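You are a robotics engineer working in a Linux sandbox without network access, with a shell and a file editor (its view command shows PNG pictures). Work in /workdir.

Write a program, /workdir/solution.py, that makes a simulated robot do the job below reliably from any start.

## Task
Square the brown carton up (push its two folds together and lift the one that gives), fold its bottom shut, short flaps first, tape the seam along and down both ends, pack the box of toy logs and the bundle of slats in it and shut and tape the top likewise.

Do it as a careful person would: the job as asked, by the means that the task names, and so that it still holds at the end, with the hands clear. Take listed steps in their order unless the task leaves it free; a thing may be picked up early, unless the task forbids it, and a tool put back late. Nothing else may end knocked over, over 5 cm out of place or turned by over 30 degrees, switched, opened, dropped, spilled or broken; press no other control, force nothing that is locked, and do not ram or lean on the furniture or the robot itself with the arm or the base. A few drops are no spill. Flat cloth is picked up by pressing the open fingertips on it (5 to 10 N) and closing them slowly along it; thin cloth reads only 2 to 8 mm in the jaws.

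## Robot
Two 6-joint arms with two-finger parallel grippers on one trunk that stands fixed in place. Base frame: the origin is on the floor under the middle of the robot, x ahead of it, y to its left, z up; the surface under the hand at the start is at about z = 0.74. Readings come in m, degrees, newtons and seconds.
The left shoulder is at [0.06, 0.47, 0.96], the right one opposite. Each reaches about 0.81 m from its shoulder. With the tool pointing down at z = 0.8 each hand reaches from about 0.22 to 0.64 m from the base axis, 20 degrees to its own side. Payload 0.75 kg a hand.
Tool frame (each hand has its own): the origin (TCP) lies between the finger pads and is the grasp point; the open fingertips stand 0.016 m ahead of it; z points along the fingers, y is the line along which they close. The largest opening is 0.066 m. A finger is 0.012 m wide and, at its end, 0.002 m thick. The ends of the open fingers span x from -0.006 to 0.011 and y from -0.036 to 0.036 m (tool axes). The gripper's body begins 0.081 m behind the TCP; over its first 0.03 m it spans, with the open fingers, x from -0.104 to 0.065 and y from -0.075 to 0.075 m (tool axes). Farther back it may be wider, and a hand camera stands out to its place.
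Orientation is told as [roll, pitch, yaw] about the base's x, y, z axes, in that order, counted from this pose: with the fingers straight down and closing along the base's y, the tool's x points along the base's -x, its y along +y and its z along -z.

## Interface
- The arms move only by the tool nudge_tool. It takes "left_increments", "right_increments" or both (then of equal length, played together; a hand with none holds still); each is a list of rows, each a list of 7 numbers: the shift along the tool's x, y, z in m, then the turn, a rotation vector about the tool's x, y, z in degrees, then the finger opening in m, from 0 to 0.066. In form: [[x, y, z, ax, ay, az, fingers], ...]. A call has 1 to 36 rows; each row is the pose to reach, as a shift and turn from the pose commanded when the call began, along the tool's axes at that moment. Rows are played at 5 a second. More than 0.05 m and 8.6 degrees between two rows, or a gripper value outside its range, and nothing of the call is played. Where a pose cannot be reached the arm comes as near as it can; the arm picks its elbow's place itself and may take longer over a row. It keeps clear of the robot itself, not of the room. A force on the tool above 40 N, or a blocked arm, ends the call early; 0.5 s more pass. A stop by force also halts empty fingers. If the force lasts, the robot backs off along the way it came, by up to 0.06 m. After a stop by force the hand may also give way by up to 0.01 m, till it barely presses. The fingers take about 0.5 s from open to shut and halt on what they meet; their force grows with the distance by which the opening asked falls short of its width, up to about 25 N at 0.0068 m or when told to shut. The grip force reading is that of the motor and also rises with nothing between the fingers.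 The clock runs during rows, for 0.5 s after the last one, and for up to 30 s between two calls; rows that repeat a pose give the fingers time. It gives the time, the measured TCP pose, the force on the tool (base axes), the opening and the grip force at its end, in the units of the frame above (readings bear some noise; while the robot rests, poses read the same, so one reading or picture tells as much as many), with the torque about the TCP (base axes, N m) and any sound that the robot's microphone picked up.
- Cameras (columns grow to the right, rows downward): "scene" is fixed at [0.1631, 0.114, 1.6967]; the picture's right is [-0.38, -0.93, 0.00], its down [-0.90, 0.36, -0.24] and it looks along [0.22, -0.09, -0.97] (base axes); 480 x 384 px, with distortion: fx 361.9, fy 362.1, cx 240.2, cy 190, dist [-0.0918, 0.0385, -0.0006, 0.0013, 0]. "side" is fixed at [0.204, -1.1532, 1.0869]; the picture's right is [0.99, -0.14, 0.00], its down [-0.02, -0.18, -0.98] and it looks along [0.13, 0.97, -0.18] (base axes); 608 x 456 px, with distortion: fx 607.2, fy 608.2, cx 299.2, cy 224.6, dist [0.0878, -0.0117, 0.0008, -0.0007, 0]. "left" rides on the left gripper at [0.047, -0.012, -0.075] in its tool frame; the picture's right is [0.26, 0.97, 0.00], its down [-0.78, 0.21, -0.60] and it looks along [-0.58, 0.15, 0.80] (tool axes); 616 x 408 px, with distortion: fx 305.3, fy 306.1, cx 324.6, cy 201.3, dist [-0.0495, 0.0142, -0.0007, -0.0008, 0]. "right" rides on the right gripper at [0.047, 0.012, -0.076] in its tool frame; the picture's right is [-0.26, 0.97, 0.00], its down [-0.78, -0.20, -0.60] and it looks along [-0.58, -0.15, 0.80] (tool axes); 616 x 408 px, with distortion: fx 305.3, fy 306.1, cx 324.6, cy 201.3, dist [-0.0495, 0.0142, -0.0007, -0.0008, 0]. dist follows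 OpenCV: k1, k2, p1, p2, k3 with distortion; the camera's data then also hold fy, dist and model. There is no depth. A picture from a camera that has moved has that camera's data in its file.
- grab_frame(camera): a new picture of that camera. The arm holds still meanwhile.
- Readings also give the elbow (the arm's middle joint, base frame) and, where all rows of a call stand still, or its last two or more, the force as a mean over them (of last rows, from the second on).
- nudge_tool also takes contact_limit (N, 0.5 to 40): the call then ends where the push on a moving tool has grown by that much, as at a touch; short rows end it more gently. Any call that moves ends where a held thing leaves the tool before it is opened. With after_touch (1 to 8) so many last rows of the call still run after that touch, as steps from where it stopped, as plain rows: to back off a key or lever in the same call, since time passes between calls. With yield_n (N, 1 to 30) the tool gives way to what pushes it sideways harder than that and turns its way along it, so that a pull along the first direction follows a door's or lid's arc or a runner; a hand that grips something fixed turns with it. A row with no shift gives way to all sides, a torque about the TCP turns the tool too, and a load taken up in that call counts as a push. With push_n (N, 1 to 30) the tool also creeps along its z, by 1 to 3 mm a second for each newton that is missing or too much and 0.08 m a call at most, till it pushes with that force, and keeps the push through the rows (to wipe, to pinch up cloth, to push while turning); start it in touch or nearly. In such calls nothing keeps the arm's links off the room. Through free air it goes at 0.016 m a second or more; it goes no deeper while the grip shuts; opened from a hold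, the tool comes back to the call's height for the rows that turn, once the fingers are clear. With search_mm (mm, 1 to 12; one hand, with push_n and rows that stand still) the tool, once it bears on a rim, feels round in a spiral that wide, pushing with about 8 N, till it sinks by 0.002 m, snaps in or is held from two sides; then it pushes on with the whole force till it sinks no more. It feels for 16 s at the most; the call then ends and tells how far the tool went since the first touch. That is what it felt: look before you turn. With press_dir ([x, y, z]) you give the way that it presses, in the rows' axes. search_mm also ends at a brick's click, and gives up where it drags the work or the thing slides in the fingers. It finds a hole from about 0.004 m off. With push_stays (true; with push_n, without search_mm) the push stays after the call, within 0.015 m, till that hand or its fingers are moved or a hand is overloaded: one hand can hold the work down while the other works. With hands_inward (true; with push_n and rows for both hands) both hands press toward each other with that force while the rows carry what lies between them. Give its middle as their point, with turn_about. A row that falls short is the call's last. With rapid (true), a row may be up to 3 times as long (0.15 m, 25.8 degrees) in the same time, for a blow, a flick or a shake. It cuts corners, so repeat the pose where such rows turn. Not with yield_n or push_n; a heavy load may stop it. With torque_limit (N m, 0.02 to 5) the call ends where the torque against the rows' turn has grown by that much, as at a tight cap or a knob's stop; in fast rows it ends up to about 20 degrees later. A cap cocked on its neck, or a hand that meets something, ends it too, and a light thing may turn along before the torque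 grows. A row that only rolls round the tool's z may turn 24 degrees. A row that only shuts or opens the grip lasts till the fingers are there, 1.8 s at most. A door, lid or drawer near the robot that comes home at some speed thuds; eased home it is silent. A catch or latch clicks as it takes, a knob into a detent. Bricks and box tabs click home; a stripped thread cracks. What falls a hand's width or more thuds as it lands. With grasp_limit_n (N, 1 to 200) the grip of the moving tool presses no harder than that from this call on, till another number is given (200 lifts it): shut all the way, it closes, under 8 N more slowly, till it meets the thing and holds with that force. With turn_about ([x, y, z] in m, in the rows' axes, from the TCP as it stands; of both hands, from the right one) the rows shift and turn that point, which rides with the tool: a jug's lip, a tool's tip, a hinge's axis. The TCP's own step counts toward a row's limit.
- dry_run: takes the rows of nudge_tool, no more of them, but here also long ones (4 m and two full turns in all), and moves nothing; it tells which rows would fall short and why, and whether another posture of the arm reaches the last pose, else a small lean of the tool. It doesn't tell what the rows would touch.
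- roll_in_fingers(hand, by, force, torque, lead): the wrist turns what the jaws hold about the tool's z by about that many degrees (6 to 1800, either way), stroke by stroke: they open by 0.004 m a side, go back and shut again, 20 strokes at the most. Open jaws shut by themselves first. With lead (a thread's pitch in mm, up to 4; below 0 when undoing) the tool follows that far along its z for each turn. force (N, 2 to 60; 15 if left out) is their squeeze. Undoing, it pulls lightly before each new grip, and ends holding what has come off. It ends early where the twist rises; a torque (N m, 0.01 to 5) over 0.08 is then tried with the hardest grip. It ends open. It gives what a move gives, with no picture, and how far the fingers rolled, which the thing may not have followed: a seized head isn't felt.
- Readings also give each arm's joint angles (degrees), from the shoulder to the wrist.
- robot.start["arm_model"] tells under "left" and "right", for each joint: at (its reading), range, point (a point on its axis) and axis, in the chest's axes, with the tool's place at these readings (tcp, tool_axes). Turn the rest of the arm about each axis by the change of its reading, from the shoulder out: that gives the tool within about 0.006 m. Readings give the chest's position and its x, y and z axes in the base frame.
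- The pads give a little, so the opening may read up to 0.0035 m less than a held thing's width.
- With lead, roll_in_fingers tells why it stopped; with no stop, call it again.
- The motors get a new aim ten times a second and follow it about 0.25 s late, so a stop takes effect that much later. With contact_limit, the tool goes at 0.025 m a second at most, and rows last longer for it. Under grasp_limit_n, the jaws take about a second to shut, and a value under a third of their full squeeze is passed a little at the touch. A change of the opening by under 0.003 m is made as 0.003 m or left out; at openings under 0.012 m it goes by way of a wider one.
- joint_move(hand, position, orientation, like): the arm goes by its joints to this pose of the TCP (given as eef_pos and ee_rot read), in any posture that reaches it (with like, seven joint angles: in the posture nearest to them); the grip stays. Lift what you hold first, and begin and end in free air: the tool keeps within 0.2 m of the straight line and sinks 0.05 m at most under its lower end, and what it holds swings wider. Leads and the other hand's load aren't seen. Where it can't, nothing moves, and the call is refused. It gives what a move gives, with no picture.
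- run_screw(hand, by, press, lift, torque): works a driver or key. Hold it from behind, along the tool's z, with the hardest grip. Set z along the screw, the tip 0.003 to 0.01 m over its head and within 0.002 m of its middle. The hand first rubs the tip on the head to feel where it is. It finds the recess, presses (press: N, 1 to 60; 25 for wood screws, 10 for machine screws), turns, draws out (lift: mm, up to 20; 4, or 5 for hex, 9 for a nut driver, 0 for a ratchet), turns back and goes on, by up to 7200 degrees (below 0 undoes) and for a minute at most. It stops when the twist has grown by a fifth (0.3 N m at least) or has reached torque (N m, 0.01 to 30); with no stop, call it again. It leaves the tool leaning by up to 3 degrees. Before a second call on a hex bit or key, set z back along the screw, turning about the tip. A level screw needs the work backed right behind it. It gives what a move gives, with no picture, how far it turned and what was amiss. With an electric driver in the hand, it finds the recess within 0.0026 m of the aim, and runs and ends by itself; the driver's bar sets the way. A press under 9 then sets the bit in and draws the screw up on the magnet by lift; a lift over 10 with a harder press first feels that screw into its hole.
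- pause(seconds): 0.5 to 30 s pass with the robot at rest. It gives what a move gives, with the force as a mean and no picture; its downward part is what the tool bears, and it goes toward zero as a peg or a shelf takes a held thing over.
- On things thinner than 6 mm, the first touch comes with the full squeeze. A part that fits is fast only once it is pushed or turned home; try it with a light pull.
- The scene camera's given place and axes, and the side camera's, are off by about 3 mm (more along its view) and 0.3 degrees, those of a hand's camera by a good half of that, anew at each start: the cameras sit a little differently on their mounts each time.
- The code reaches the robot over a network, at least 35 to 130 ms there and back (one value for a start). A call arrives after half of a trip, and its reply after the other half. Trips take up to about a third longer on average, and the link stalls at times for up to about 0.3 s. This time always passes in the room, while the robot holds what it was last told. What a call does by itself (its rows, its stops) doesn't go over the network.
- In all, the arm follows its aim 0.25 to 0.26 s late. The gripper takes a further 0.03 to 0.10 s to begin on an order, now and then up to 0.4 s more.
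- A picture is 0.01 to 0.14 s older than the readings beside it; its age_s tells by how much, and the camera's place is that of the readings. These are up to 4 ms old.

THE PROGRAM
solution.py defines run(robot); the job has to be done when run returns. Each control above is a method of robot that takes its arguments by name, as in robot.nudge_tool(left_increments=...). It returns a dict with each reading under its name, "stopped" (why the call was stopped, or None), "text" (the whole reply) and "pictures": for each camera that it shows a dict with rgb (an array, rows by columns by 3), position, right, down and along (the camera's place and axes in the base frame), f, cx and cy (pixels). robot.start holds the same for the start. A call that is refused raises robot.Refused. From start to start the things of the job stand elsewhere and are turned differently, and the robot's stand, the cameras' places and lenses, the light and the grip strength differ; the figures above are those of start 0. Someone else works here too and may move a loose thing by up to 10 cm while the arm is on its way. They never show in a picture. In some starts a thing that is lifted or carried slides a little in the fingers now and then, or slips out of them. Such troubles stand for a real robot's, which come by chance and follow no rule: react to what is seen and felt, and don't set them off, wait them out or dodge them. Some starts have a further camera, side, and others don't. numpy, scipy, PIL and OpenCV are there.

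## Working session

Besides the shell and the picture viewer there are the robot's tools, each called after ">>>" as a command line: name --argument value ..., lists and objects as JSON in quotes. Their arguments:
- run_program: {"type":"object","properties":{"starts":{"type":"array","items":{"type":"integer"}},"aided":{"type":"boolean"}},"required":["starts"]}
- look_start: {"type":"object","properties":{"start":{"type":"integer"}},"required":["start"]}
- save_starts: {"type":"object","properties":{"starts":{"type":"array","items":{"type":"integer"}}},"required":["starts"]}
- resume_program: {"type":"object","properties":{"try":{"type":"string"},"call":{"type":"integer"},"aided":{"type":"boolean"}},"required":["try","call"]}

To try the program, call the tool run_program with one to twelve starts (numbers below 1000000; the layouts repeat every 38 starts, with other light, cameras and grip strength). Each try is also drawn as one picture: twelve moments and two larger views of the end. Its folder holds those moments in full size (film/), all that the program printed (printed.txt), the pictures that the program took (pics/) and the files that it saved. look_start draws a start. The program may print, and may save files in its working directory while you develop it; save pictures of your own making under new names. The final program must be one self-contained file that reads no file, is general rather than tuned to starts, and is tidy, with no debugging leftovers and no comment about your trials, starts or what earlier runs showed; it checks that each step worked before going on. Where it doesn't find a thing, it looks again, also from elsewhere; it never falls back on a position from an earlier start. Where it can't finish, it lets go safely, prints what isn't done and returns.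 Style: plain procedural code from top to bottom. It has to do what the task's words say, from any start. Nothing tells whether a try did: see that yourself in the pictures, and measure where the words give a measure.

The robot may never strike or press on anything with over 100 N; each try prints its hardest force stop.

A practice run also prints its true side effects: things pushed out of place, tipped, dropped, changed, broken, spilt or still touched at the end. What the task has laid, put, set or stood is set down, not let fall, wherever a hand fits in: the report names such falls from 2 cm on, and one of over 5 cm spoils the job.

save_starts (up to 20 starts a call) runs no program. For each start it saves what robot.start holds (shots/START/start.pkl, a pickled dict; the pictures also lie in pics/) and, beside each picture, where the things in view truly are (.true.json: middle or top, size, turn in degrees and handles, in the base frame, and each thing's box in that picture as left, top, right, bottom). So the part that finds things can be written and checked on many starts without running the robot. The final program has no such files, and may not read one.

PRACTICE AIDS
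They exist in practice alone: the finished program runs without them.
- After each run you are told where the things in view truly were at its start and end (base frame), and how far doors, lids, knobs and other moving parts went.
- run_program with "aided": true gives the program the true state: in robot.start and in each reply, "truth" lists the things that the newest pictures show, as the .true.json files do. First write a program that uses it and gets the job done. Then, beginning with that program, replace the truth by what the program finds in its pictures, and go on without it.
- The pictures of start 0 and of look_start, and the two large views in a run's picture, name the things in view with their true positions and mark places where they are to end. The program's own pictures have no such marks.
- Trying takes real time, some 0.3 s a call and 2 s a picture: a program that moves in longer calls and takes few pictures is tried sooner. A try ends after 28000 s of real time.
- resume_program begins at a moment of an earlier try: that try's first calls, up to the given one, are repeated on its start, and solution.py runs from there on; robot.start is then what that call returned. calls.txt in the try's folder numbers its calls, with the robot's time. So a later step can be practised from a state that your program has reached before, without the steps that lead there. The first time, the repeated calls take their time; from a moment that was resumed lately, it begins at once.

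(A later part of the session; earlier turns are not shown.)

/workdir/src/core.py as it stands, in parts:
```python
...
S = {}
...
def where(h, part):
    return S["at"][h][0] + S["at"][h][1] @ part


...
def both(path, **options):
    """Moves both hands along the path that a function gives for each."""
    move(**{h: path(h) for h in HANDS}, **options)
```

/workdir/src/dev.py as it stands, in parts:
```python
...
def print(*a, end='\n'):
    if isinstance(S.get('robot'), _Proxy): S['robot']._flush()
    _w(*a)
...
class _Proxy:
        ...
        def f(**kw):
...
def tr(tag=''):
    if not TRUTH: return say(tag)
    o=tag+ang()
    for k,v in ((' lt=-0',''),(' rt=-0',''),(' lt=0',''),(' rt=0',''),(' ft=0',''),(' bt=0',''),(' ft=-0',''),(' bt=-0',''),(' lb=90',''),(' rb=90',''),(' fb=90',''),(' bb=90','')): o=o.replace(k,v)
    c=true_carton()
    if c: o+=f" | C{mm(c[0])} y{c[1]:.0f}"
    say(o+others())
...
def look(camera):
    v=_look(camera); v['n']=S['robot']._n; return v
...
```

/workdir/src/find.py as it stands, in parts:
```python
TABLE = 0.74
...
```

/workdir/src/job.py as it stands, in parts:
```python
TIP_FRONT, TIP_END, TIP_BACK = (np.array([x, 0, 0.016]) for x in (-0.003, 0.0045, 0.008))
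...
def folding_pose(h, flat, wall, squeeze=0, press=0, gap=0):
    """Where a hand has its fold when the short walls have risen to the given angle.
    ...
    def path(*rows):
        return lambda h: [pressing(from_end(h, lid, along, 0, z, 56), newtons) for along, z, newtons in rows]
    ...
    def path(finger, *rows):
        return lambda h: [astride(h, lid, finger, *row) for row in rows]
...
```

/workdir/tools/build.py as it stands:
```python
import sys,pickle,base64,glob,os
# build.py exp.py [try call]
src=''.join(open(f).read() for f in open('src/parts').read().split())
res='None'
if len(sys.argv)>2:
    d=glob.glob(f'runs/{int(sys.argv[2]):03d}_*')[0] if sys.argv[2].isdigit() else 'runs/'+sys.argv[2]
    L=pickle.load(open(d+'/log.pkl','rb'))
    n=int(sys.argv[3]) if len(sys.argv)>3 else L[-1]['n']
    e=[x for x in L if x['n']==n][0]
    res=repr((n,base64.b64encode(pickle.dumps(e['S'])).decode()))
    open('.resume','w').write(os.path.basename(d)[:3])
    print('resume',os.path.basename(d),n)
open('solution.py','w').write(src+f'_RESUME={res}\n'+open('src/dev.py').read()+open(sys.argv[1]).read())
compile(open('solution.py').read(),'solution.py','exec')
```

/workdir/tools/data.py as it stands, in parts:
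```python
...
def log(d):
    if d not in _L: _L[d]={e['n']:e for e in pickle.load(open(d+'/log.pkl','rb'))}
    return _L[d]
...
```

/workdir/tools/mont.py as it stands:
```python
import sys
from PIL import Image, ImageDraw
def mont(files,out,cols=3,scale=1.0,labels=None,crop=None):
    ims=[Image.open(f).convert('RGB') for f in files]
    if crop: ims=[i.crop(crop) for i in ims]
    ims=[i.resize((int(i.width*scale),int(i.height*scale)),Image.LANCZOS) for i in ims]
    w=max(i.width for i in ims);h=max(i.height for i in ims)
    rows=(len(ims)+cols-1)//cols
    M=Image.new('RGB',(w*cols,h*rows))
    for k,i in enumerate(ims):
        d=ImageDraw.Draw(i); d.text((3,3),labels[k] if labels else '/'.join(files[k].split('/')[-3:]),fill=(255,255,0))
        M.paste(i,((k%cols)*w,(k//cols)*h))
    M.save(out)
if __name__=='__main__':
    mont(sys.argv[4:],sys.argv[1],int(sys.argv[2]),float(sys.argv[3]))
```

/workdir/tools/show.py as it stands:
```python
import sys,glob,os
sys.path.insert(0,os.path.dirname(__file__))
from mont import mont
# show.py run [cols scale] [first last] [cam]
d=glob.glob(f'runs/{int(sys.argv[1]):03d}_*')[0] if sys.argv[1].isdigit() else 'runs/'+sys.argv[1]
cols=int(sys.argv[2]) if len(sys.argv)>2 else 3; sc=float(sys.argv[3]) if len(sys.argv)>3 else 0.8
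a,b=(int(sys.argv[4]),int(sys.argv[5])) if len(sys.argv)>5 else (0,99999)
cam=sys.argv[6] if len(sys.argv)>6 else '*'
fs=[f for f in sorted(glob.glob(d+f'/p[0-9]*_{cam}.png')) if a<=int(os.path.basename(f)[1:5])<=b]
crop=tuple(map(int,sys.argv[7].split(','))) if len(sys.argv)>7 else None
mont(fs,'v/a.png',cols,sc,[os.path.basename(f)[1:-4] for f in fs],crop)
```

```bash
cd /workdir; grep -v '^#' runs/081_start32/log.txt | cut -c1-200 | head -70; cat tools/data.py
```

```text
== get_bearings
cal 0.15 36 work [ 395 -145  740] [ 1.6 -0.3  0.  -3.4 -1.   0.6] [ 0.1 -0.1 -0.3 -0.9  0.8  0.9]
== square_up
  FIND carton162 pics 24-26 [80/16/49 56/26/46 89/4/17] 1.9s -> None || bb=0 rb=-0 | C[ 484 -148  746] y88 logs[397 136 761 109   0] slats[575 123 755 -20   0] gun[ 563 -412  769   -1    0]
  FIND carton0 pics 24-26 [95/0/0 94/0/2 90/0/0] 0.4s -> [486 -81] y88 w1 f[] err[ 0 -3] 0.1 || bb=0 rb=-0 | C[ 484 -148  746] y88
  FIND logs pics 24-26 [89/1/0 83/4/0 90/3/0] -> [398 134] y-71 err[ 1 -2] -0.3
  FIND slats pics 24-26 [87/0/0 84/1/0 88/0/0] -> [576 120] y-20 err[ 1 -3] 0.2
  FIND gun pics 24-26 [82/2/0 79/4/0 94/0/0] -> [ 469 -432] y0 err[-1 -3] 1.2
-- open_tube
Trouble: the folds of the carton don't give
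-- let_go
== square_up
  FIND carton162 pics 42-44 [79/17/49 56/26/46 92/4/17] 1.8s -> None || bb=0 rb=-0 | C[ 480 -149  746] y88 leaflet[844 -60 873 -89   0]
  FIND carton0 pics 42-44 [94/0/1 94/0/2 96/0/0] 0.3s -> [482 -82] y88 w1 f[] err[ 0 -3] -0.5 || bb=0 rb=-0 | C[ 480 -149  746] y88
  FIND logs pics 42-44 [88/2/0 82/5/0 91/2/0] -> [398 135] y-71 err[ 1 -1] 0.1
  FIND slats pics 42-44 [87/0/0 82/1/0 89/0/0] -> [576 120] y-19 err[ 1 -3] 0.5
  FIND gun pics 42-44 [82/2/0 80/4/0 98/0/0] -> [ 469 -431] y-0 err[-1 -2] 0.7
-- open_tube
Trouble: the folds of the carton don't give
-- let_go
== square_up
  FIND carton162 pics 60-62 [79/17/49 56/27/45 91/4/15] 1.7s -> None || bb=0 rb=0 | C[ 475 -149  746] y87
  FIND carton0 pics 60-62 [95/0/0 95/0/1 93/0/0] 0.3s -> [478 -83] y87 w1 f[] err[ 0 -4] 0.1 || bb=0 rb=0 | C[ 475 -149  746] y87
  FIND logs pics 60-62 [89/1/0 83/4/0 90/3/0] -> [398 134] y-71 err[ 1 -2] -0.4
  FIND slats pics 60-62 [86/0/0 82/1/0 88/0/0] -> [577 120] y-20 err[ 2 -3] -0.0
  FIND gun pics 60-62 [82/2/0 79/4/0 97/0/0] -> [ 468 -432] y0 err[-2 -3] 1.0
-- open_tube
Trouble: the folds of the carton don't give
-- let_go
== square_up
  FIND carton162 pics 78-80 [78/17/49 55/28/45 92/4/18] 1.7s -> None || bb=0 rb=0 | C[ 471 -150  746] y87
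  FIND carton0 pics 78-80 [95/0/0 94/0/2 94/0/0] 0.3s -> [474 -84] y87 w1 f[] err[-1 -3] -0.5 || bb=0 rb=0 | C[ 471 -150  746] y87
  FIND logs pics 78-80 [89/1/0 83/4/0 90/4/0] -> [398 134] y-71 err[ 1 -2] -0.4
  FIND slats pics 78-80 [87/0/0 80/2/0 88/0/0] -> [576 120] y-20 err[ 1 -3] 0.0
  FIND gun pics 78-80 [82/2/0 80/4/0 98/0/0] -> [ 469 -431] y-0 err[-1 -2] 0.7
-- open_tube
Trouble: the folds of the carton don't give
-- let_go
== square_up
  FIND carton162 pics 96-98 [77/18/50 55/29/45 91/4/21] 1.6s -> None || bb=0 rb=0 | C[ 466 -152  746] y87
  FIND carton0 pics 96-98 [95/0/0 94/0/2 93/0/0] 0.3s -> [470 -86] y86 w1 f[] err[-1 -4] -0.3 || bb=0 rb=0 | C[ 466 -152  746] y87
  FIND logs pics 96-98 [89/1/0 82/5/0 90/3/0] -> [398 134] y-71 err[ 1 -2] -0.4
  FIND slats pics 96-98 [87/0/0 82/1/0 87/1/0] -> [577 120] y-20 err[ 2 -3] 0.3
  FIND gun pics 96-98 [43/1/0 51/1/0 46/1/0] -> None
  FIND gun pics 101-103 [82/2/0 79/3/0 67/2/0] -> [ 468 -431] y-0 err[-2 -2] 0.6
-- open_tube
Trouble: the folds of the carton don't give
-- let_go
== square_up
  FIND carton162 pics 119-121 [76/18/49 54/31/45 91/4/25] 1.7s -> None || bb=0 rb=0 | C[ 460 -153  746] y85
  FIND carton0 pics 119-121 [95/0/0 94/0/1 93/0/0] 0.3s -> [464 -86] y85 w2 f[] err[-1 -3] -1.0 || bb=0 rb=0 | C[ 460 -153  746] y85
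  FIND logs pics 119-121 [88/2/0 83/5/0 90/3/0] -> [398 135] y-71 err[ 1 -1] -0.1
  FIND slats pics 119-121 [87/0/0 81/1/0 88/1/0] -> [577 120] y-20 err[ 2 -3] 0.1
  FIND gun pics 119-121 [82/2/0 79/4/0 96/0/0] -> [ 469 -431] y-0 err[-1 -2] 1.0
-- open_tube
== square_up
  FIND carton162 pics 137-139 [99/0/41 94/0/36 88/0/41] 1.5s -> None || bb=0 rb=0 | C[ 463 -120  813] y85
  FIND carton0 pics 137-139 [94/0/0 92/1/3 85/0/9] 0.4s -> [ 461 -114] y84 w83 f[] err[-3 -3] -1.3 || bb=0 rb=0 | C[ 463 -120  813] y85
  FIND logs pics 137-139 [88/2/0 83/3/0 40/0/0] -> [398 135] y-71 err[ 1 -1] -0.3
  FIND slats pics 137-139 [88/0/0 81/1/0 54/0/0] -> [576 119] y-20 err[ 1 -4] 0.1
  FIND gun pics 137-139 [43/1/0 50/1/0 43/2/0] -> None
  FIND gun pics 142-144 [82/2/0 40/1/0 67/2/0] -> [ 468 -431] y-0 err[-2 -2] 0.9
-- carry
== square_up
  FIND carton162 pics 161-163 [84/2/0 94/1/4 95/1/5] 1.7s -> [ 395 -148] y137 w82 f[ 2 -2  2] err[-3 -2] -0.0 || bb=0 fb=0 lb=0 rb=0 ft=1 lw=79 | C[ 398 -146  856] y137
== close_side 162
  FIND carton162 pics 165-167 [84/2/0 94/1/4 95/1/5] 1.9s -> [ 396 -148] y137 w81 f[ 2 -2  2] err[-2 -3] 0.0 || bb=0 fb=0 lb=0 rb=0 ft=1 lw=79 | C[ 398 -146  856] y137
  FIND gun pics 169-171 [82/3/0 43/3/0 94/0/0] -> [ 468 -429] y-1 err[-2  0] 0.3
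-- fold_short_flaps
Trouble: the right hand can't reach [ 0.517 -0.261  1.029] and go on from there
"""offline data set: views + truth at each FIND of the runs given"""
import sys,pickle,os,re,glob,json,numpy as np,cv2
np.set_printoptions(precision=3,suppress=True,linewidth=200)
G=globals()
exec(''.join(open('/workdir/'+f).read() for f in open('/workdir/src/parts').read().split()))
def load_view(d,e):
    f=glob.glob(f"{d}/p{e['n']:04d}_*.png")[0]; cam=f[:-4].split('_')[-1]; pc=json.load(open(f[:-4]+'.json')); pc['rgb']=cv2.imread(f)[...,::-1].copy()
    class R:
        def grab_frame(s,camera): return dict(pictures={camera:pc})
    S.update(e['S']); S['robot']=R(); S['mount'].setdefault('side',np.zeros(6)); v=look(cam); v['n']=e['n']; return v
_L={}
def log(d):
    if d not in _L: _L[d]={e['n']:e for e in pickle.load(open(d+'/log.pkl','rb'))}
    return _L[d]
def truth_at(d,a,b):
    T={}; new=set()
    for n,e in log(d).items():
        if n>b: break
        for t in e['reply'].get('truth',[]):
            T[t['name']]=t
            if n>=a: new.add(t['name'])
    T['_new']=new; return T
def finds(pat,shape=None):
    for d in sorted(glob.glob('/workdir/runs/'+pat)):
        for m in re.finditer(r'FIND (\w+) pics (\d+)-(\d+)',open(d+'/log.txt').read()):
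            if shape is None or m[1] in shape.split():
                a,b=int(m[2]),int(m[3]); yield os.path.basename(d),m[1],a,b
def case(d,a,b):
    d='/workdir/runs/'+d; L=log(d)
    return [load_view(d,L[n]) for n in range(a,b+1) if L[n]['name']=='grab_frame'],truth_at(d,a,b)
def tile(ims,cols,size=(400,280),path='/workdir/v/a.png'):
    out=[]
    for im in ims:
        k=min(size[0]/im.shape[1],size[1]/im.shape[0]); r=cv2.resize(im,None,fx=k,fy=k,interpolation=cv2.INTER_AREA if k<1 else cv2.INTER_LINEAR)
        if r.ndim==2: r=np.dstack([r]*3)
        c=np.zeros((size[1],size[0],3),np.uint8); c[:r.shape[0],:r.shape[1]]=r[:size[1],:size[0]]; out.append(c)
    while len(out)%cols: out.append(out[0]*0)
    cv2.imwrite(path,np.vstack([np.hstack(out[i:i+cols]) for i in range(0,len(out),cols)])[...,::-1])
def label(im,t):
    im=im.copy(); cv2.putText(im,t,(5,22),0,0.7,(0,0,0),4); cv2.putText(im,t,(5,22),0,0.7,(255,255,0),2); return im
def mm(v): return np.round(np.asarray(v)*1000).astype(int)
```

```bash
cd /workdir; grep -v '^#' runs/081_start32/log.txt | cut -c1-200 | tail -n +71 | head -30; echo; sed -n '/-- open_tube/,/Trouble/p' runs/081_start32/log.txt | head -16 | cut -c1-220; echo ...; awk '/-- open_tube/{n++} n==6' runs/081_start32/log.txt | head -18 | cut -c1-220; echo; awk '/-- open_tube/{n++} n==1' runs/081_start2/log.txt | head -18 | cut -c1-220
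```

```text
-- let_go
== close_side 162
  FIND carton162 pics 177-179 [84/2/0 94/1/4 95/1/5] 1.9s -> [ 396 -148] y137 w81 f[ 1 -2  3] err[-2 -3] 0.4 || bb=0 fb=0 lb=0 rb=0 ft=1 | C[ 398 -146  856] y137
  FIND gun pics 177-179 [81/3/0 44/3/0 96/0/0] -> [ 467 -431] y0 err[-3 -2] 1.0
-- fold_short_flaps
Trouble: the right hand can't reach [ 0.518 -0.26   1.029] and go on from there
-- let_go
== close_side 162
  FIND carton162 pics 185-187 [84/2/0 94/1/4 95/1/6] 1.9s -> [ 396 -148] y137 w81 f[ 1 -2  2] err[-2 -2] 0.2 || bb=0 fb=0 lb=0 rb=0 ft=1 | C[ 398 -146  856] y137
  FIND gun pics 185-187 [82/2/0 43/3/0 97/0/0] -> [ 468 -431] y-0 err[-2 -2] 0.8
-- fold_short_flaps
Trouble: the right hand can't reach [ 0.517 -0.26   1.029] and go on from there
-- let_go
== close_side 162
  FIND carton162 pics 193-195 [84/2/0 94/1/4 96/1/5] 1.8s -> [ 396 -148] y137 w82 f[ 1 -2  2] err[-2 -2] -0.1 || bb=0 fb=0 lb=0 rb=0 ft=1 | C[ 398 -146  856] y137
  FIND gun pics 193-195 [82/2/0 43/3/0 96/0/0] -> [ 468 -431] y-0 err[-2 -2] 0.8
-- fold_short_flaps
Trouble: the right hand can't reach [ 0.517 -0.261  1.029] and go on from there
-- let_go
== close_side 162
  FIND carton162 pics 201-203 [84/3/0 94/1/4 95/1/6] 1.7s -> [ 396 -148] y137 w81 f[ 1 -2  2] err[-2 -2] 0.3 || bb=0 fb=0 lb=0 rb=0 ft=1 | C[ 398 -146  856] y137
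  FIND gun pics 201-203 [82/2/0 43/3/0 96/0/0] -> [ 468 -430] y-0 err[-2 -1] 0.6
-- fold_short_flaps
Trouble: the right hand can't reach [ 0.518 -0.26   1.029] and go on from there
-- let_go
== close_side 162
  FIND carton162 pics 209-211 [84/2/0 94/1/4 95/1/6] 1.8s -> [ 396 -148] y137 w81 f[ 1 -2  2] err[-2 -2] 0.1 || bb=0 fb=0 lb=0 rb=0 ft=1 | C[ 398 -146  856] y137
  FIND gun pics 209-211 [81/2/0 43/3/0 95/0/0] -> [ 467 -430] y-0 err[-3 -1] 0.6
-- fold_short_flaps
Trouble: the right hand can't reach [ 0.517 -0.261  1.029] and go on from there

-- open_tube
#27 t44 | l [489 42 856] e[-1 0 -1] a0.3 F[-10  9  0] w55.8
#28 t47 | r [478 -346 860] e[0 -1 1] a0.3 F[2 0 4] w56.0
#32 t49 | l [488 42 774] e[-2 0 -3] a0.2 F[3 -2 3] w55.8 | r [477 -346 778] e[0 -1 -1] a0.2 F[2 0 2] w56.0
#33 t51 | l [492 29 762] e[2 -1 5] a0.5 F[-6 16 6] w55.8 | r [482 -335 761] e[4 -2 3] a0.6 F[-6 -12  8] w56.2
#34 t53 | l [493 31 762] e[3 0 5] a0.5 F[17 0 -3] w55.9 | r [482 -332 792] e[5 -2 2] a0.8 F[2 -14 -5] w56.2
#35 t54 | l [492 31 762] e[3 0 5] a0.5 F[15 3 -4] w55.9 | r [482 -331 793] e[4 -2 3] a0.7 F[1 -18 -5] w56.2
#36 t55 | l [492 31 762] e[3 1 5] a0.4 F[16 6 -5] w55.9 | r [482 -331 793] e[4 -2 3] a0.6 F[-1 -19 -4] w56.2
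#37 t58 | l [490 38 762] e[0 -4 5] a0.6 F[3 -4 -3] w55.8 | r [476 -341 761] e[-1 4 3] a1.0 F[9 4 -1] w56.1
Trouble: the folds of the carton don't give
-- open_tube
#45 t78 | l [488 41 858] e[1 0 1] a0.2 F[-10  9  0] w54.7
#46 t81 | r [470 -347 859] e[-1 -1 1] a0.3 F[2 1 3] w55.8
#50 t83 | l [486 42 775] e[-1 0 -2] a0.2 F[2 -1 2] w54.7 | r [469 -347 779] e[-2 -1 0] a0.4 F[2 0 3] w55.8
#51 t85 | l [487 27 762] e[0 -2 5] a0.4 F[-5 15 6] w54.6 | r [476 -337 761] e[4 -3 3] a0.6 F[-9 -14  8] w56.0
#52 t87 | l [489 29 762] e[2 -1 5] a0.4 F[12 4 -5] w54.7 | r [476 -334 791] e[4 -4 2] a0.7 F[-2 -16 -6] w56.0
...
-- open_tube
#122 t215 | l [474 38 857] e[-1 1 0] a0.3 F[-10 10  0] w54.7
#123 t218 | r [441 -349 861] e[0 0 2] a0.3 F[0 0 3] w55.8
#127 t220 | l [474 36 773] e[-1 0 -4] a0.5 F[-4 2 2] w54.7 | r [440 -350 778] e[-1 -1 -1] a0.3 F[2 0 3] w55.8
#128 t222 | l [477 24 762] e[3 -1 5] a0.3 F[-8 19 5] w54.6 | r [446 -341 761] e[4 -3 2] a0.7 F[-4 -15 10] w55.9
#129 t224 | l [476 25 762] e[2 -1 5] a0.6 F[16 1 -3] w54.6 | r [445 -336 790] e[3 -3 1] a0.5 F[-2 -15 -5] w55.8
#130 t232 | l [476 -3 777] e[5 7 -5] a0.6 F[12 -1 -7] w54.7 | r [451 -245 900] e[1 0 4] a0.3 F[-9 -7 18] w55.9
#131 t235 | l [477 64 926] e[0 0 -1] a0.4 F[10 -6 -2] w65.7
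#132 t240 | r [466 -152 853] e[7 -14  2] a1.2 F[-11 -12 18] w56.3
#133 t246 | r [445 -296 894] e[0 0 -1] a0.4 F[9 3 -2] w55.8
#134 t247 | r [443 -310 950] e[-1 1 -1] a0.3 F[0 0 -5] w55.8
== square_up
#135 t249 | l [359 269 1180] e[-1 -1 0] a0.3 F[1 1 -4] w65.7
#136 t251 | r [460 -388 1148] e[0 2 -2] a0.2 F[-11 -1 -8] w65.8
  FIND carton162 pics 137-139 [99/0/41 94/0/36 88/0/41] 1.5s -> None || bb=0 rb=0 | C[ 463 -120  813] y85
  FIND carton0 pics 137-139 [94/0/0 92/1/3 85/0/9] 0.4s -> [ 461 -114] y84 w83 f[] err[-3 -3] -1.3 || bb=0 rb=0 | C[ 463 -120  813] y85
  FIND logs pics 137-139 [88/2/0 83/3/0 40/0/0] -> [398 135] y-71 err[ 1 -1] -0.3
  FIND slats pics 137-139 [88/0/0 81/1/0 54/0/0] -> [576 119] y-20 err[ 1 -4] 0.1

-- open_tube
#26 t45 | l [435 113 858] e[0 0 1] a0.2 F[-8 6 1] w54.0
#27 t48 | r [436 -275 858] e[1 0 0] a0.2 F[2 1 4] w54.0
#31 t50 | l [433 113 778] e[-2 0 1] a0.3 F[3 -2 3] w54.0 | r [435 -275 779] e[0 0 0] a0.4 F[3 0 2] w54.0
#32 t52 | l [436 102 757] e[1 2 0] a0.3 F[0 12 2] w54.0 | r [437 -265 759] e[2 -2 1] a0.5 F[-7 -12  6] w53.8
#33 t54 | l [437 103 757] e[2 1 0] a0.2 F[10 5 -4] w54.0 | r [436 -260 791] e[2 -1 1] a0.6 F[1 -13 -5] w54.0
#34 t62 | l [437 72 778] e[2 6 -5] a0.7 F[7 2 -6] w54.0 | r [434 -172 897] e[-1 -2 1] a0.3 F[-9 -8 16] w54.2
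#35 t64 | l [436 139 928] e[1 -1 1] a0.1 F[1 0 -4] w64.4
#36 t70 | r [445 -75 860] e[11 -12  9] a1.0 F[-10 -15 20] w54.4
#37 t75 | r [435 -222 894] e[1 0 -1] a0.3 F[10 5 -1] w54.0
#38 t76 | r [434 -237 950] e[-1 0 -1] a0.1 F[-1 0 -6] w54.0
== square_up
#39 t79 | l [360 269 1178] e[0 -1 -2] a0.4 F[-8 6 -9] w64.4
#40 t81 | r [459 -390 1149] e[-1 0 -1] a0.1 F[-12 -1 -9] w66.1
  FIND carton162 pics 41-43 [99/0/45 98/0/41 98/0/18] 1.6s -> None || bb=0 lb=0 rb=-0 lw=84 | C[443 -60 814] y89 gun[ 457 -368  769   -1    0]
  FIND carton0 pics 41-43 [96/0/0 95/1/6 92/2/0] 0.4s -> [442 -52] y89 w85 f[] err[-1  0] -0.8 || bb=0 lb=0 rb=-0 lw=84 | C[443 -60 814] y89
  FIND logs pics 41-43 [86/1/0 86/2/0 54/0/0] -> [445 237] y1 err[-1 -1] -0.7
  FIND slats pics 41-43 [94/0/0 91/0/0 43/1/0] -> [541 179] y-0 err[-1 -1] -0.3
```

```bash
cd /workdir; cat > tools/span.py <<'E'
import sys; sys.path.insert(0,'/workdir/tools')
from data import *
for d in sorted(glob.glob('/workdir/runs/'+sys.argv[1])):
    if not os.path.exists(d+'/log.pkl'): continue
    L=log(d); lines=open(d+'/log.txt').read().split('\n')
    for i,l in enumerate(lines):
        if l.startswith('-- open_tube'):
            ns=[int(m[1]) for x in lines[i+1:i+9] for m in [re.match(r'#(\d+) t\d+ \| l .* \| r ',x)] if m][1:6]
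            o=[]
            for n in ns:
                S.update(L[n]['S']); a,b=where('left',TIP_FRONT),where('right',TIP_FRONT)
                o.append('%.1f(z%d,%d)'%(np.linalg.norm(a-b)*1000,a[2]*1000-740,b[2]*1000-740))
            print(os.path.basename(d),*o)
E
python3 tools/span.py '08[01]*'; python3 tools/span.py '07*' | head -40; ls runs | awk -F_ '{print $1}' | uniq -c | awk '$1>2' | tr '\n' ' '
```

```text
081_start2 349.9(z2,5) 347.5(z2,37) 248.7(z28,142)
081_start32 347.5(z7,7) 346.9(z7,38) 346.9(z7,39) 346.8(z7,39) 362.1(z7,7)
081_start32 347.3(z7,7) 347.2(z7,37) 347.1(z7,39) 346.8(z7,39) 361.6(z7,7)
081_start32 347.5(z7,7) 346.8(z7,36) 347.3(z7,37) 347.1(z8,38) 362.6(z7,7)
081_start32 347.5(z7,7) 346.9(z7,36) 346.8(z7,37) 346.8(z7,38) 361.4(z7,7)
081_start32 347.8(z7,7) 347.0(z7,37) 346.9(z8,38) 346.8(z8,38) 362.3(z7,7)
081_start32 348.5(z7,7) 346.1(z7,37) 250.2(z28,146)
      3 006       3 010      12 067 
```

```bash
cd /workdir; cat > exp/n1.py <<'E'
def experiment(robot):
    flat=(np.array([0.486,-0.081,TABLE]),88.0)
    def fold(*states):
        both(lambda h: [folding_pose(h, flat, *state) for state in states], step=0.005)
        s=np.linalg.norm(where("left", TIP_FRONT) - where("right", TIP_FRONT))
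        look('scene'); look('left'); look('right'); tr(f'{states[-1]} span {s*1000:.1f}')
    look('scene'); look('right'); tr('start')
    fold((15,16)); fold((22,14)); fold((22,18)); fold((22,22))
E
python3 tools/build.py exp/n1.py 081_start32 33
```

```text
resume 081_start32 33
```

>>> resume_program --try "081_start32" --call 33 --aided true

```text
start 32: the program ran to its end; ended at 58 s after 18 calls; force stops 0; side effects: order carton is still touched; order carton right is still touched; order carton left is still touched; picture: runs/086_start32/film.png
truly, at the start (base frame, m): box of toy logs middle [0.397, 0.136, 0.761], turned 109.0 degrees; brown carton inside top [0.447, -0.077, 0.813], turned -92.0 degrees; bundle of slats middle [0.575, 0.123, 0.755], turned -20.0 degrees; packing scale tare button middle [0.385, 0.741, 0.899], slid to -0.0 (shut 0.0, open 0.002); packing scale middle [0.33, 0.827, 0.889], turned 0.0 degrees; notepad middle [0.1, 0.827, 0.884], turned 2.0 degrees; brown carton back bottom flap middle [0.4, -0.216, 0.751], turned to 0.0 degrees (shut 90.0, open 0.0); brown carton front bottom flap middle [0.405, -0.076, 0.742], turned to 0.0 degrees (shut 90.0, open 0.0); brown carton left bottom flap middle [0.41, -0.041, 0.748], turned to 0.0 degrees (shut 90.0, open 0.0); brown carton right bottom flap middle [0.403, -0.251, 0.744], turned to -0.0 degrees (shut 90.0, open 0.0); brown carton back wall middle [0.482, -0.218, 0.751], turned to 178.0 degrees (shut 90.0, open 0.0); brown carton left wall middle [0.487, -0.043, 0.748], turned to 2.0 degrees (shut 90.0, open 0.0); brown carton right wall middle [0.481, -0.254, 0.744], turned to 2.0 degrees (shut 90.0, open 0.0); brown carton back top flap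 middle [0.563, -0.221, 0.751], turned to 0.0 degrees (shut 90.0, open 0.0); right finishing bench drawer middle [0.079, 0.814, 0.759], slid to 0.0 (shut 0.0, open 0.385); brown carton front top flap middle [0.568, -0.081, 0.742], turned to 0.0 degrees (shut 90.0, open 0.0)
truly, at the end (base frame, m): brown carton middle [0.487, -0.077, 0.758], turned -92.0 degrees; box of toy logs middle [0.397, 0.136, 0.761], turned 109.0 degrees; brown carton inside top [0.447, -0.065, 0.829], turned -92.0 degrees; bundle of slats middle [0.575, 0.123, 0.755], turned -20.0 degrees; brown carton left wall middle [0.488, -0.041, 0.759], turned to 2.0 degrees (shut 90.0, open 0.0); brown carton right wall middle [0.481, -0.25, 0.786], turned to 2.0 degrees (shut 90.0, open 0.0); brown carton left top flap middle [0.565, -0.044, 0.759], turned to 0.0 degrees (shut 90.0, open 0.0); brown carton right top flap middle [0.558, -0.252, 0.786], turned to -0.0 degrees (shut 90.0, open 0.0); brown carton left bottom flap middle [0.41, -0.039, 0.759], turned to 0.0 degrees (shut 90.0, open 0.0); brown carton right bottom flap middle [0.403, -0.247, 0.786], turned to -0.0 degrees (shut 90.0, open 0.0); brown carton back wall middle [0.482, -0.214, 0.787], turned to 178.0 degrees (shut 90.0, open 0.0); brown carton front top flap middle [0.568, -0.08, 0.758], turned to 0.1 degrees (shut 90.0, open 0.0); brown carton back top flap middle [0.563, -0.217, 0.788], turned to 0.0 degrees (shut 90.0, open 0.0); brown carton front bottom flap middle [0.405, -0.074, 0.757], turned to 0.1 degrees (shut 90.0, open 0.0); red tape gun middle [0.563, -0.412, 0.769], turned -1.0 degrees; brown carton back bottom flap middle [0.401, -0.211, 0.787], turned to 0.0 degrees (shut 90.0, open 0.0)
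truly, parts that move: packing scale tare button slides from 0 (shut) to 2 (open) mm: -0 at the start, -0 to -0 on the way, -0 at the end; brown carton back bottom flap turns from 90 (shut) to 0 (open) degrees: 0 at the start, 0 to 0 on the way, 0 at the end; brown carton front bottom flap turns from 90 (shut) to 0 (open) degrees: 0 at the start, 0 to 0.1 on the way, 0.1 at the end; brown carton left bottom flap turns from 90 (shut) to 0 (open) degrees: 0 at the start, 0 to 0 on the way, 0 at the end; brown carton right bottom flap turns from 90 (shut) to 0 (open) degrees: -0 at the start, -0 to -0 on the way, -0 at the end; brown carton back wall turns from 90 (shut) to 0 (open) degrees: 178 at the start, 178 to 178 on the way, 178 at the end; brown carton left wall turns from 90 (shut) to 0 (open) degrees: 2 at the start, 2 to 2 on the way, 2 at the end; brown carton right wall turns from 90 (shut) to 0 (open) degrees: 2 at the start, 2 to 2 on the way, 2 at the end
```

```bash
cd /workdir; cut -c1-200 runs/086_start32/log.txt | grep -v '^#[0-9]* t[0-9]*$'; python3 tools/show.py 086_start32 3 0.6 46 52 2>&1 | tail -2; ls runs/086_start32 | head -30
```

```text
start bb=0 fb=0 lb=0 rb=-0 lw=2 | C[ 484 -149  748] y88 logs[397 136 761 109   0] slats[575 123 755 -20   0] gun[ 563 -412  769   -1    0] leaflet[844 -60 873 -89   0]
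#36 t54 | l [492 31 762] e[3 0 5] a0.6 F[16 0 -3] w55.7 | r [478 -332 790] e[0 -2 0] a0.5 F[0 -13 -5] w54.1
(15, 16) span 346.9 bb=0 fb=0 lb=0 rb=-0 lw=2 | C[ 482 -148  762] y88
#40 t55 | l [493 32 762] e[3 1 5] a0.5 F[4 10 -4] w55.8 | r [479 -329 807] e[2 -3 1] a0.4 F[-2 -14 -4] w54.1
(22, 14) span 346.4 bb=0 fb=0 lb=0 rb=-0 lw=2 | C[ 484 -146  772] y88
#44 t56 | l [494 32 762] e[4 2 5] a0.5 F[7 10 -5] w55.8 | r [480 -328 809] e[2 -3 2] a0.4 F[1 -16 -4] w54.1
(22, 18) span 347.0 bb=0 fb=0 lb=0 rb=-0 lw=2 | C[ 484 -146  772] y88
#48 t58 | l [494 33 762] e[4 3 5] a0.5 F[8 12 -5] w55.8 | r [480 -328 809] e[2 -2 3] a0.5 F[3 -19 -3] w54.1
(22, 22) span 346.7 bb=0 fb=0 lb=0 rb=-0 lw=2 | C[ 484 -146  772] y88
calls.txt
film
film.png
log.pkl
log.txt
p0034_scene.json
p0034_scene.png
p0035_right.json
p0035_right.png
p0037_scene.json
p0037_scene.png
p0038_left.json
p0038_left.png
p0039_right.json
p0039_right.png
p0041_scene.json
p0041_scene.png
p0042_left.json
p0042_left.png
p0043_right.json
p0043_right.png
p0045_scene.json
p0045_scene.png
p0046_left.json
p0046_left.png
p0047_right.json
p0047_right.png
p0049_scene.json
p0049_scene.png
p0050_left.json
```

```bash
cd /workdir; grep -l "give" runs/*/log.txt | tr '\n' ' '; echo; for d in runs/067_* runs/06[89]_* runs/07*; do awk -v d=$d '/^== (square|open)/{n++} n==1 && /\| l .*\| r /{k++; if(k>=2&&k<=3) print d,$0}' $d/log.txt | cut -c1-170; done | head -50
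```

```text
runs/081_start32/log.txt 
runs/067_start0 #36 t56 | l [372 58 759] e[2 4 -4] a0.5 F[8 -5 -7] w54.0 | r [398 -236 879] e[3 -2 2] a0.5 F[0 -4 -4] w54.0
runs/067_start0 #37 t59 | l [371 55 781] e[1 3 -4] a0.7 F[7 -5 -9] w54.0 | r [395 -184 895] e[4 4 14] a1.8 F[-6 -6 15] w54.5
runs/067_start1 #36 t48 | l [347 51 762] e[0 0 0] a0.1 F[1 -1 4] w55.8 | r [382 -309 764] e[0 0 0] a0.1 F[5 -1 1] w56.2 stopped in row 11 (left hand): the force on the to
runs/067_start10 #36 t55 | l [487 20 763] e[0 1 0] a0.3 F[12 -11 -4] w53.9 | r [487 -270 877] e[0 0 0] a0.2 F[-1 0 -4] w54.5
runs/067_start10 #37 t58 | l [487 17 785] e[0 0 0] a0.2 F[10 -8 -6] w53.9 | r [486 -224 881] e[-1 0 0] a0.3 F[-9 -4 2] w54.5
runs/067_start15 #36 t48 | l [354 35 770] e[-1 -1 9] a0.6 F[-15 22 29] w0.0 | r [451 -150 773] e[6 0 12] a1.5 F[-14 -14 28] w0.0
runs/067_start15 #37 t49 | l [356 31 771] e[0 0 0] a0.1 F[5 -5 1] w0.6 | r [452 -151 774] e[0 0 0] a0.1 F[-5 -4 2] w0.0 stopped in row 2 (left hand): the force on the too
runs/067_start18 #36 t55 | l [474 35 759] e[10 10 -3] a1.3 F[16 -5 -1] w54.8 | r [332 -234 877] e[0 -2 0] a0.6 F[-4 -7 4] w54.3
runs/067_start18 #37 t57 | l [472 33 783] e[9 10 -2] a1.1 F[0 7 1] w54.8 | r [357 -186 897] e[3 5 15] a2.1 F[-5 -6 16] w54.5
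runs/067_start28 #36 t57 | l [387  8 760] e[6 6 -2] a0.7 F[10 -3 -4] w54.0 | r [378 -290 879] e[2 -3 2] a0.6 F[-1 -4 -1] w54.0
runs/067_start28 #37 t60 | l [386  6 779] e[6 7 -6] a1.1 F[9 -3 -7] w54.0 | r [380 -236 897] e[4 5 16] a2.1 F[-10 -6 19] w54.6
runs/067_start32 #36 t53 | l [497  9 761] e[8 8 -1] a0.9 F[15 -6 -4] w55.5 | r [481 -293 880] e[2 -5 3] a0.6 F[2 -3 -2] w56.0
runs/067_start32 #37 t56 | l [496  7 782] e[8 8 -3] a1.0 F[13 -4 -6] w55.7 | r [484 -240 898] e[4 2 17] a1.9 F[-10 -5 16] w54.2
runs/067_start33 #36 t54 | l [461 -13 761] e[11 7 -2] a1.1 F[18 -8 -6] w55.9 | r [348 -292 876] e[2 -2 -1] a0.5 F[-1 -6 2] w54.0
runs/067_start33 #37 t57 | l [460 -13 785] e[10 10 0] a1.2 F[16 -5 -6] w55.9 | r [368 -243 896] e[4 4 14] a2.1 F[-9 -6 18] w54.3
runs/067_start4 #36 t45 | l [474 -44 765] e[3 0 4] a0.4 F[-13 18 19] w0.0 | r [421 -244 770] e[1 1 9] a0.9 F[-20 -14 32] w0.0
runs/067_start4 #37 t47 | l [471 -29 769] e[0 -5 8] a1.0 F[10 -13  4] w0.0 | r [429 -231 769] e[9 -6 8] a1.6 F[-7 -12 22] w0.0
runs/067_start5 #36 t52 | l [420 12 760] e[6 7 -2] a0.7 F[10 -5 -5] w55.9 | r [417 -287 879] e[3 -3 2] a0.6 F[1 -4 -2] w56.1
runs/067_start5 #37 t55 | l [419  9 778] e[5 6 -7] a1.3 F[8 -4 -8] w55.9 | r [418 -234 896] e[4 4 14] a1.7 F[-9 -6 18] w56.4
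runs/067_start6 #36 t54 | l [356 54 758] e[0 3 -5] a0.7 F[6 -4 -8] w54.0 | r [393 -239 879] e[2 -3 2] a0.2 F[0 -4 -4] w55.9 head pan, tilt: [18.9, 52.7]
runs/067_start6 #37 t57 | l [358 51 781] e[2 3 -4] a0.5 F[7 -6 -7] w54.0 | r [389 -187 895] e[3 4 14] a1.9 F[-8 -6 16] w56.2 head pan, tilt: [18.9, 52.7]
runs/067_start9 #36 t48 | l [465 -1 768] e[1 -1 7] a0.4 F[-12 14 22] w0.0 | r [493 -206 771] e[4 0 10] a1.0 F[-14 -12 26] w0.0
runs/067_start9 #37 t50 | l [463 12 769] e[-2 -7 7] a1.2 F[10 -14  4] w0.0 | r [499 -191 772] e[10 -5 10] a1.8 F[-6 -10 20] w0.0
```

```bash
cd /workdir; cat > exp/n2.py <<'E'
def experiment(robot):
    flat=(np.array([0.486,-0.081,TABLE]),88.0)
    def fold(*states):
        both(lambda h: [folding_pose(h, flat, *state) for state in states], step=0.005)
        s=np.linalg.norm(where("left", TIP_FRONT) - where("right", TIP_FRONT))
        look('scene'); look('right'); tr(f'{states[-1]} span {s*1000:.1f}')
    fold((15,16)); fold((15,26)); fold((15,30)); fold((15,34)); fold((15,38))
E
python3 tools/build.py exp/n2.py 081_start32 33
```

```text
resume 081_start32 33
```

>>> resume_program --try "081_start32" --call 33 --aided true

```text
start 32: the program ran to its end; ended at 58 s after 15 calls; force stops 0; side effects: order carton is still touched; order carton right is still touched; order carton left is still touched; picture: runs/087_start32/film.png
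truly, at the start (base frame, m): box of toy logs middle [0.397, 0.136, 0.761], turned 109.0 degrees; brown carton inside top [0.447, -0.077, 0.813], turned -92.0 degrees; bundle of slats middle [0.575, 0.123, 0.755], turned -20.0 degrees; packing scale tare button middle [0.385, 0.741, 0.899], slid to -0.0 (shut 0.0, open 0.002); packing scale middle [0.33, 0.827, 0.889], turned 0.0 degrees; notepad middle [0.1, 0.827, 0.884], turned 2.0 degrees; brown carton back bottom flap middle [0.4, -0.216, 0.751], turned to 0.0 degrees (shut 90.0, open 0.0); brown carton front bottom flap middle [0.405, -0.076, 0.742], turned to 0.0 degrees (shut 90.0, open 0.0); brown carton left bottom flap middle [0.41, -0.041, 0.748], turned to 0.0 degrees (shut 90.0, open 0.0); brown carton right bottom flap middle [0.403, -0.251, 0.744], turned to -0.0 degrees (shut 90.0, open 0.0); brown carton back wall middle [0.482, -0.218, 0.751], turned to 178.0 degrees (shut 90.0, open 0.0); brown carton left wall middle [0.487, -0.043, 0.748], turned to 2.0 degrees (shut 90.0, open 0.0); brown carton right wall middle [0.481, -0.254, 0.744], turned to 2.0 degrees (shut 90.0, open 0.0); brown carton back top flap middle [0.563, -0.221, 0.751], turned to 0.0 degrees (shut 90.0, open 0.0); right finishing bench drawer middle [0.079, 0.814, 0.759], slid to 0.0 (shut 0.0, open 0.385); brown carton front top flap middle [0.568, -0.081, 0.742], turned to 0.0 degrees (shut 90.0, open 0.0)
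truly, at the end (base frame, m): brown carton middle [0.486, -0.078, 0.753], turned -92.0 degrees; box of toy logs middle [0.397, 0.136, 0.761], turned 109.0 degrees; brown carton inside top [0.446, -0.069, 0.825], turned -92.0 degrees; bundle of slats middle [0.575, 0.123, 0.755], turned -20.0 degrees; brown carton left wall middle [0.487, -0.042, 0.756], turned to 2.0 degrees (shut 90.0, open 0.0); brown carton right wall middle [0.479, -0.252, 0.773], turned to 2.0 degrees (shut 90.0, open 0.0); brown carton left top flap middle [0.564, -0.045, 0.756], turned to 0.0 degrees (shut 90.0, open 0.0); brown carton right top flap middle [0.557, -0.254, 0.773], turned to -0.0 degrees (shut 90.0, open 0.0); brown carton left bottom flap middle [0.409, -0.039, 0.756], turned to 0.0 degrees (shut 90.0, open 0.0); brown carton right bottom flap middle [0.402, -0.249, 0.773], turned to -0.0 degrees (shut 90.0, open 0.0); brown carton back wall middle [0.48, -0.216, 0.776], turned to 178.0 degrees (shut 90.0, open 0.0); brown carton front top flap middle [0.567, -0.081, 0.753], turned to 0.1 degrees (shut 90.0, open 0.0); red tape gun middle [0.563, -0.412, 0.769], turned -1.0 degrees; brown carton back top flap middle [0.562, -0.219, 0.776], turned to 0.0 degrees (shut 90.0, open 0.0); brown carton front bottom flap middle [0.404, -0.075, 0.753], turned to 0.1 degrees (shut 90.0, open 0.0); brown carton back bottom flap middle [0.399, -0.213, 0.776], turned to 0.0 degrees (shut 90.0, open 0.0)
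truly, parts that move: packing scale tare button slides from 0 (shut) to 2 (open) mm: -0 at the start, -0 to -0 on the way, -0 at the end; brown carton back bottom flap turns from 90 (shut) to 0 (open) degrees: 0 at the start, 0 to 0 on the way, 0 at the end; brown carton front bottom flap turns from 90 (shut) to 0 (open) degrees: 0 at the start, 0 to 0.1 on the way, 0.1 at the end; brown carton left bottom flap turns from 90 (shut) to 0 (open) degrees: 0 at the start, 0 to 0 on the way, 0 at the end; brown carton right bottom flap turns from 90 (shut) to 0 (open) degrees: -0 at the start, -0 to -0 on the way, -0 at the end; brown carton back wall turns from 90 (shut) to 0 (open) degrees: 178 at the start, 178 to 178 on the way, 178 at the end; brown carton left wall turns from 90 (shut) to 0 (open) degrees: 2 at the start, 2 to 2 on the way, 2 at the end; brown carton right wall turns from 90 (shut) to 0 (open) degrees: 2 at the start, 2 to 2 on the way, 2 at the end
```

```bash
cd /workdir; cut -c1-200 runs/087_start32/log.txt | grep -v '^#[0-9]* t[0-9]*$'; python3 - <<'E'
import cv2,numpy as np
a=cv2.imread('runs/086_start32/p0035_right.png'); b=cv2.imread('runs/086_start32/p0039_right.png'); c=cv2.imread('runs/086_start32/p0038_left.png')
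cv2.imwrite('v/a.png',np.vstack([np.hstack([a,b]),np.hstack([c,cv2.resize(cv2.imread('runs/086_start32/p0037_scene.png'),(616,408))])]))
E
```

```text
#34 t54 | l [493 31 762] e[3 0 5] a0.7 F[16 -1 -3] w55.8 | r [478 -332 790] e[0 -2 1] a0.4 F[-1 -14 -5] w54.1
(15, 16) span 346.9 bb=0 fb=0 lb=0 rb=-0 lw=2 | C[ 482 -148  763] y88 logs[397 136 761 109   0] slats[575 123 755 -20   0] gun[ 563 -412  769   -1    0]
#37 t55 | l [493 32 762] e[3 1 5] a0.6 F[11 13 -6] w55.8 | r [478 -331 792] e[0 -2 2] a0.3 F[4 -21 -4] w54.1
(15, 26) span 346.7 bb=0 fb=0 lb=0 rb=-0 lw=2 | C[ 482 -147  763] y88
#40 t56 | l [493 32 762] e[3 1 5] a0.6 F[12 14 -7] w55.8 | r [478 -330 792] e[1 -1 2] a0.2 F[4 -23 -3] w54.1
(15, 30) span 346.6 bb=0 fb=0 lb=0 rb=-0 lw=2 | C[ 482 -147  764] y88
#43 t57 | l [493 32 763] e[3 1 6] a0.6 F[0 26 -5] w55.8 | r [478 -330 792] e[1 -1 2] a0.3 F[6 -26 -3] w54.1
(15, 34) span 346.6 bb=0 fb=0 lb=0 rb=-0 lw=2 | C[ 482 -147  764] y88
#46 t58 | l [493 32 763] e[3 1 6] a0.7 F[13 18 -5] w55.8 | r [478 -330 793] e[1 -1 3] a0.3 F[-3 -29 -2] w54.1
(15, 38) span 346.7 bb=0 fb=0 lb=0 rb=-0 lw=2 | C[ 483 -147  764] y88
```

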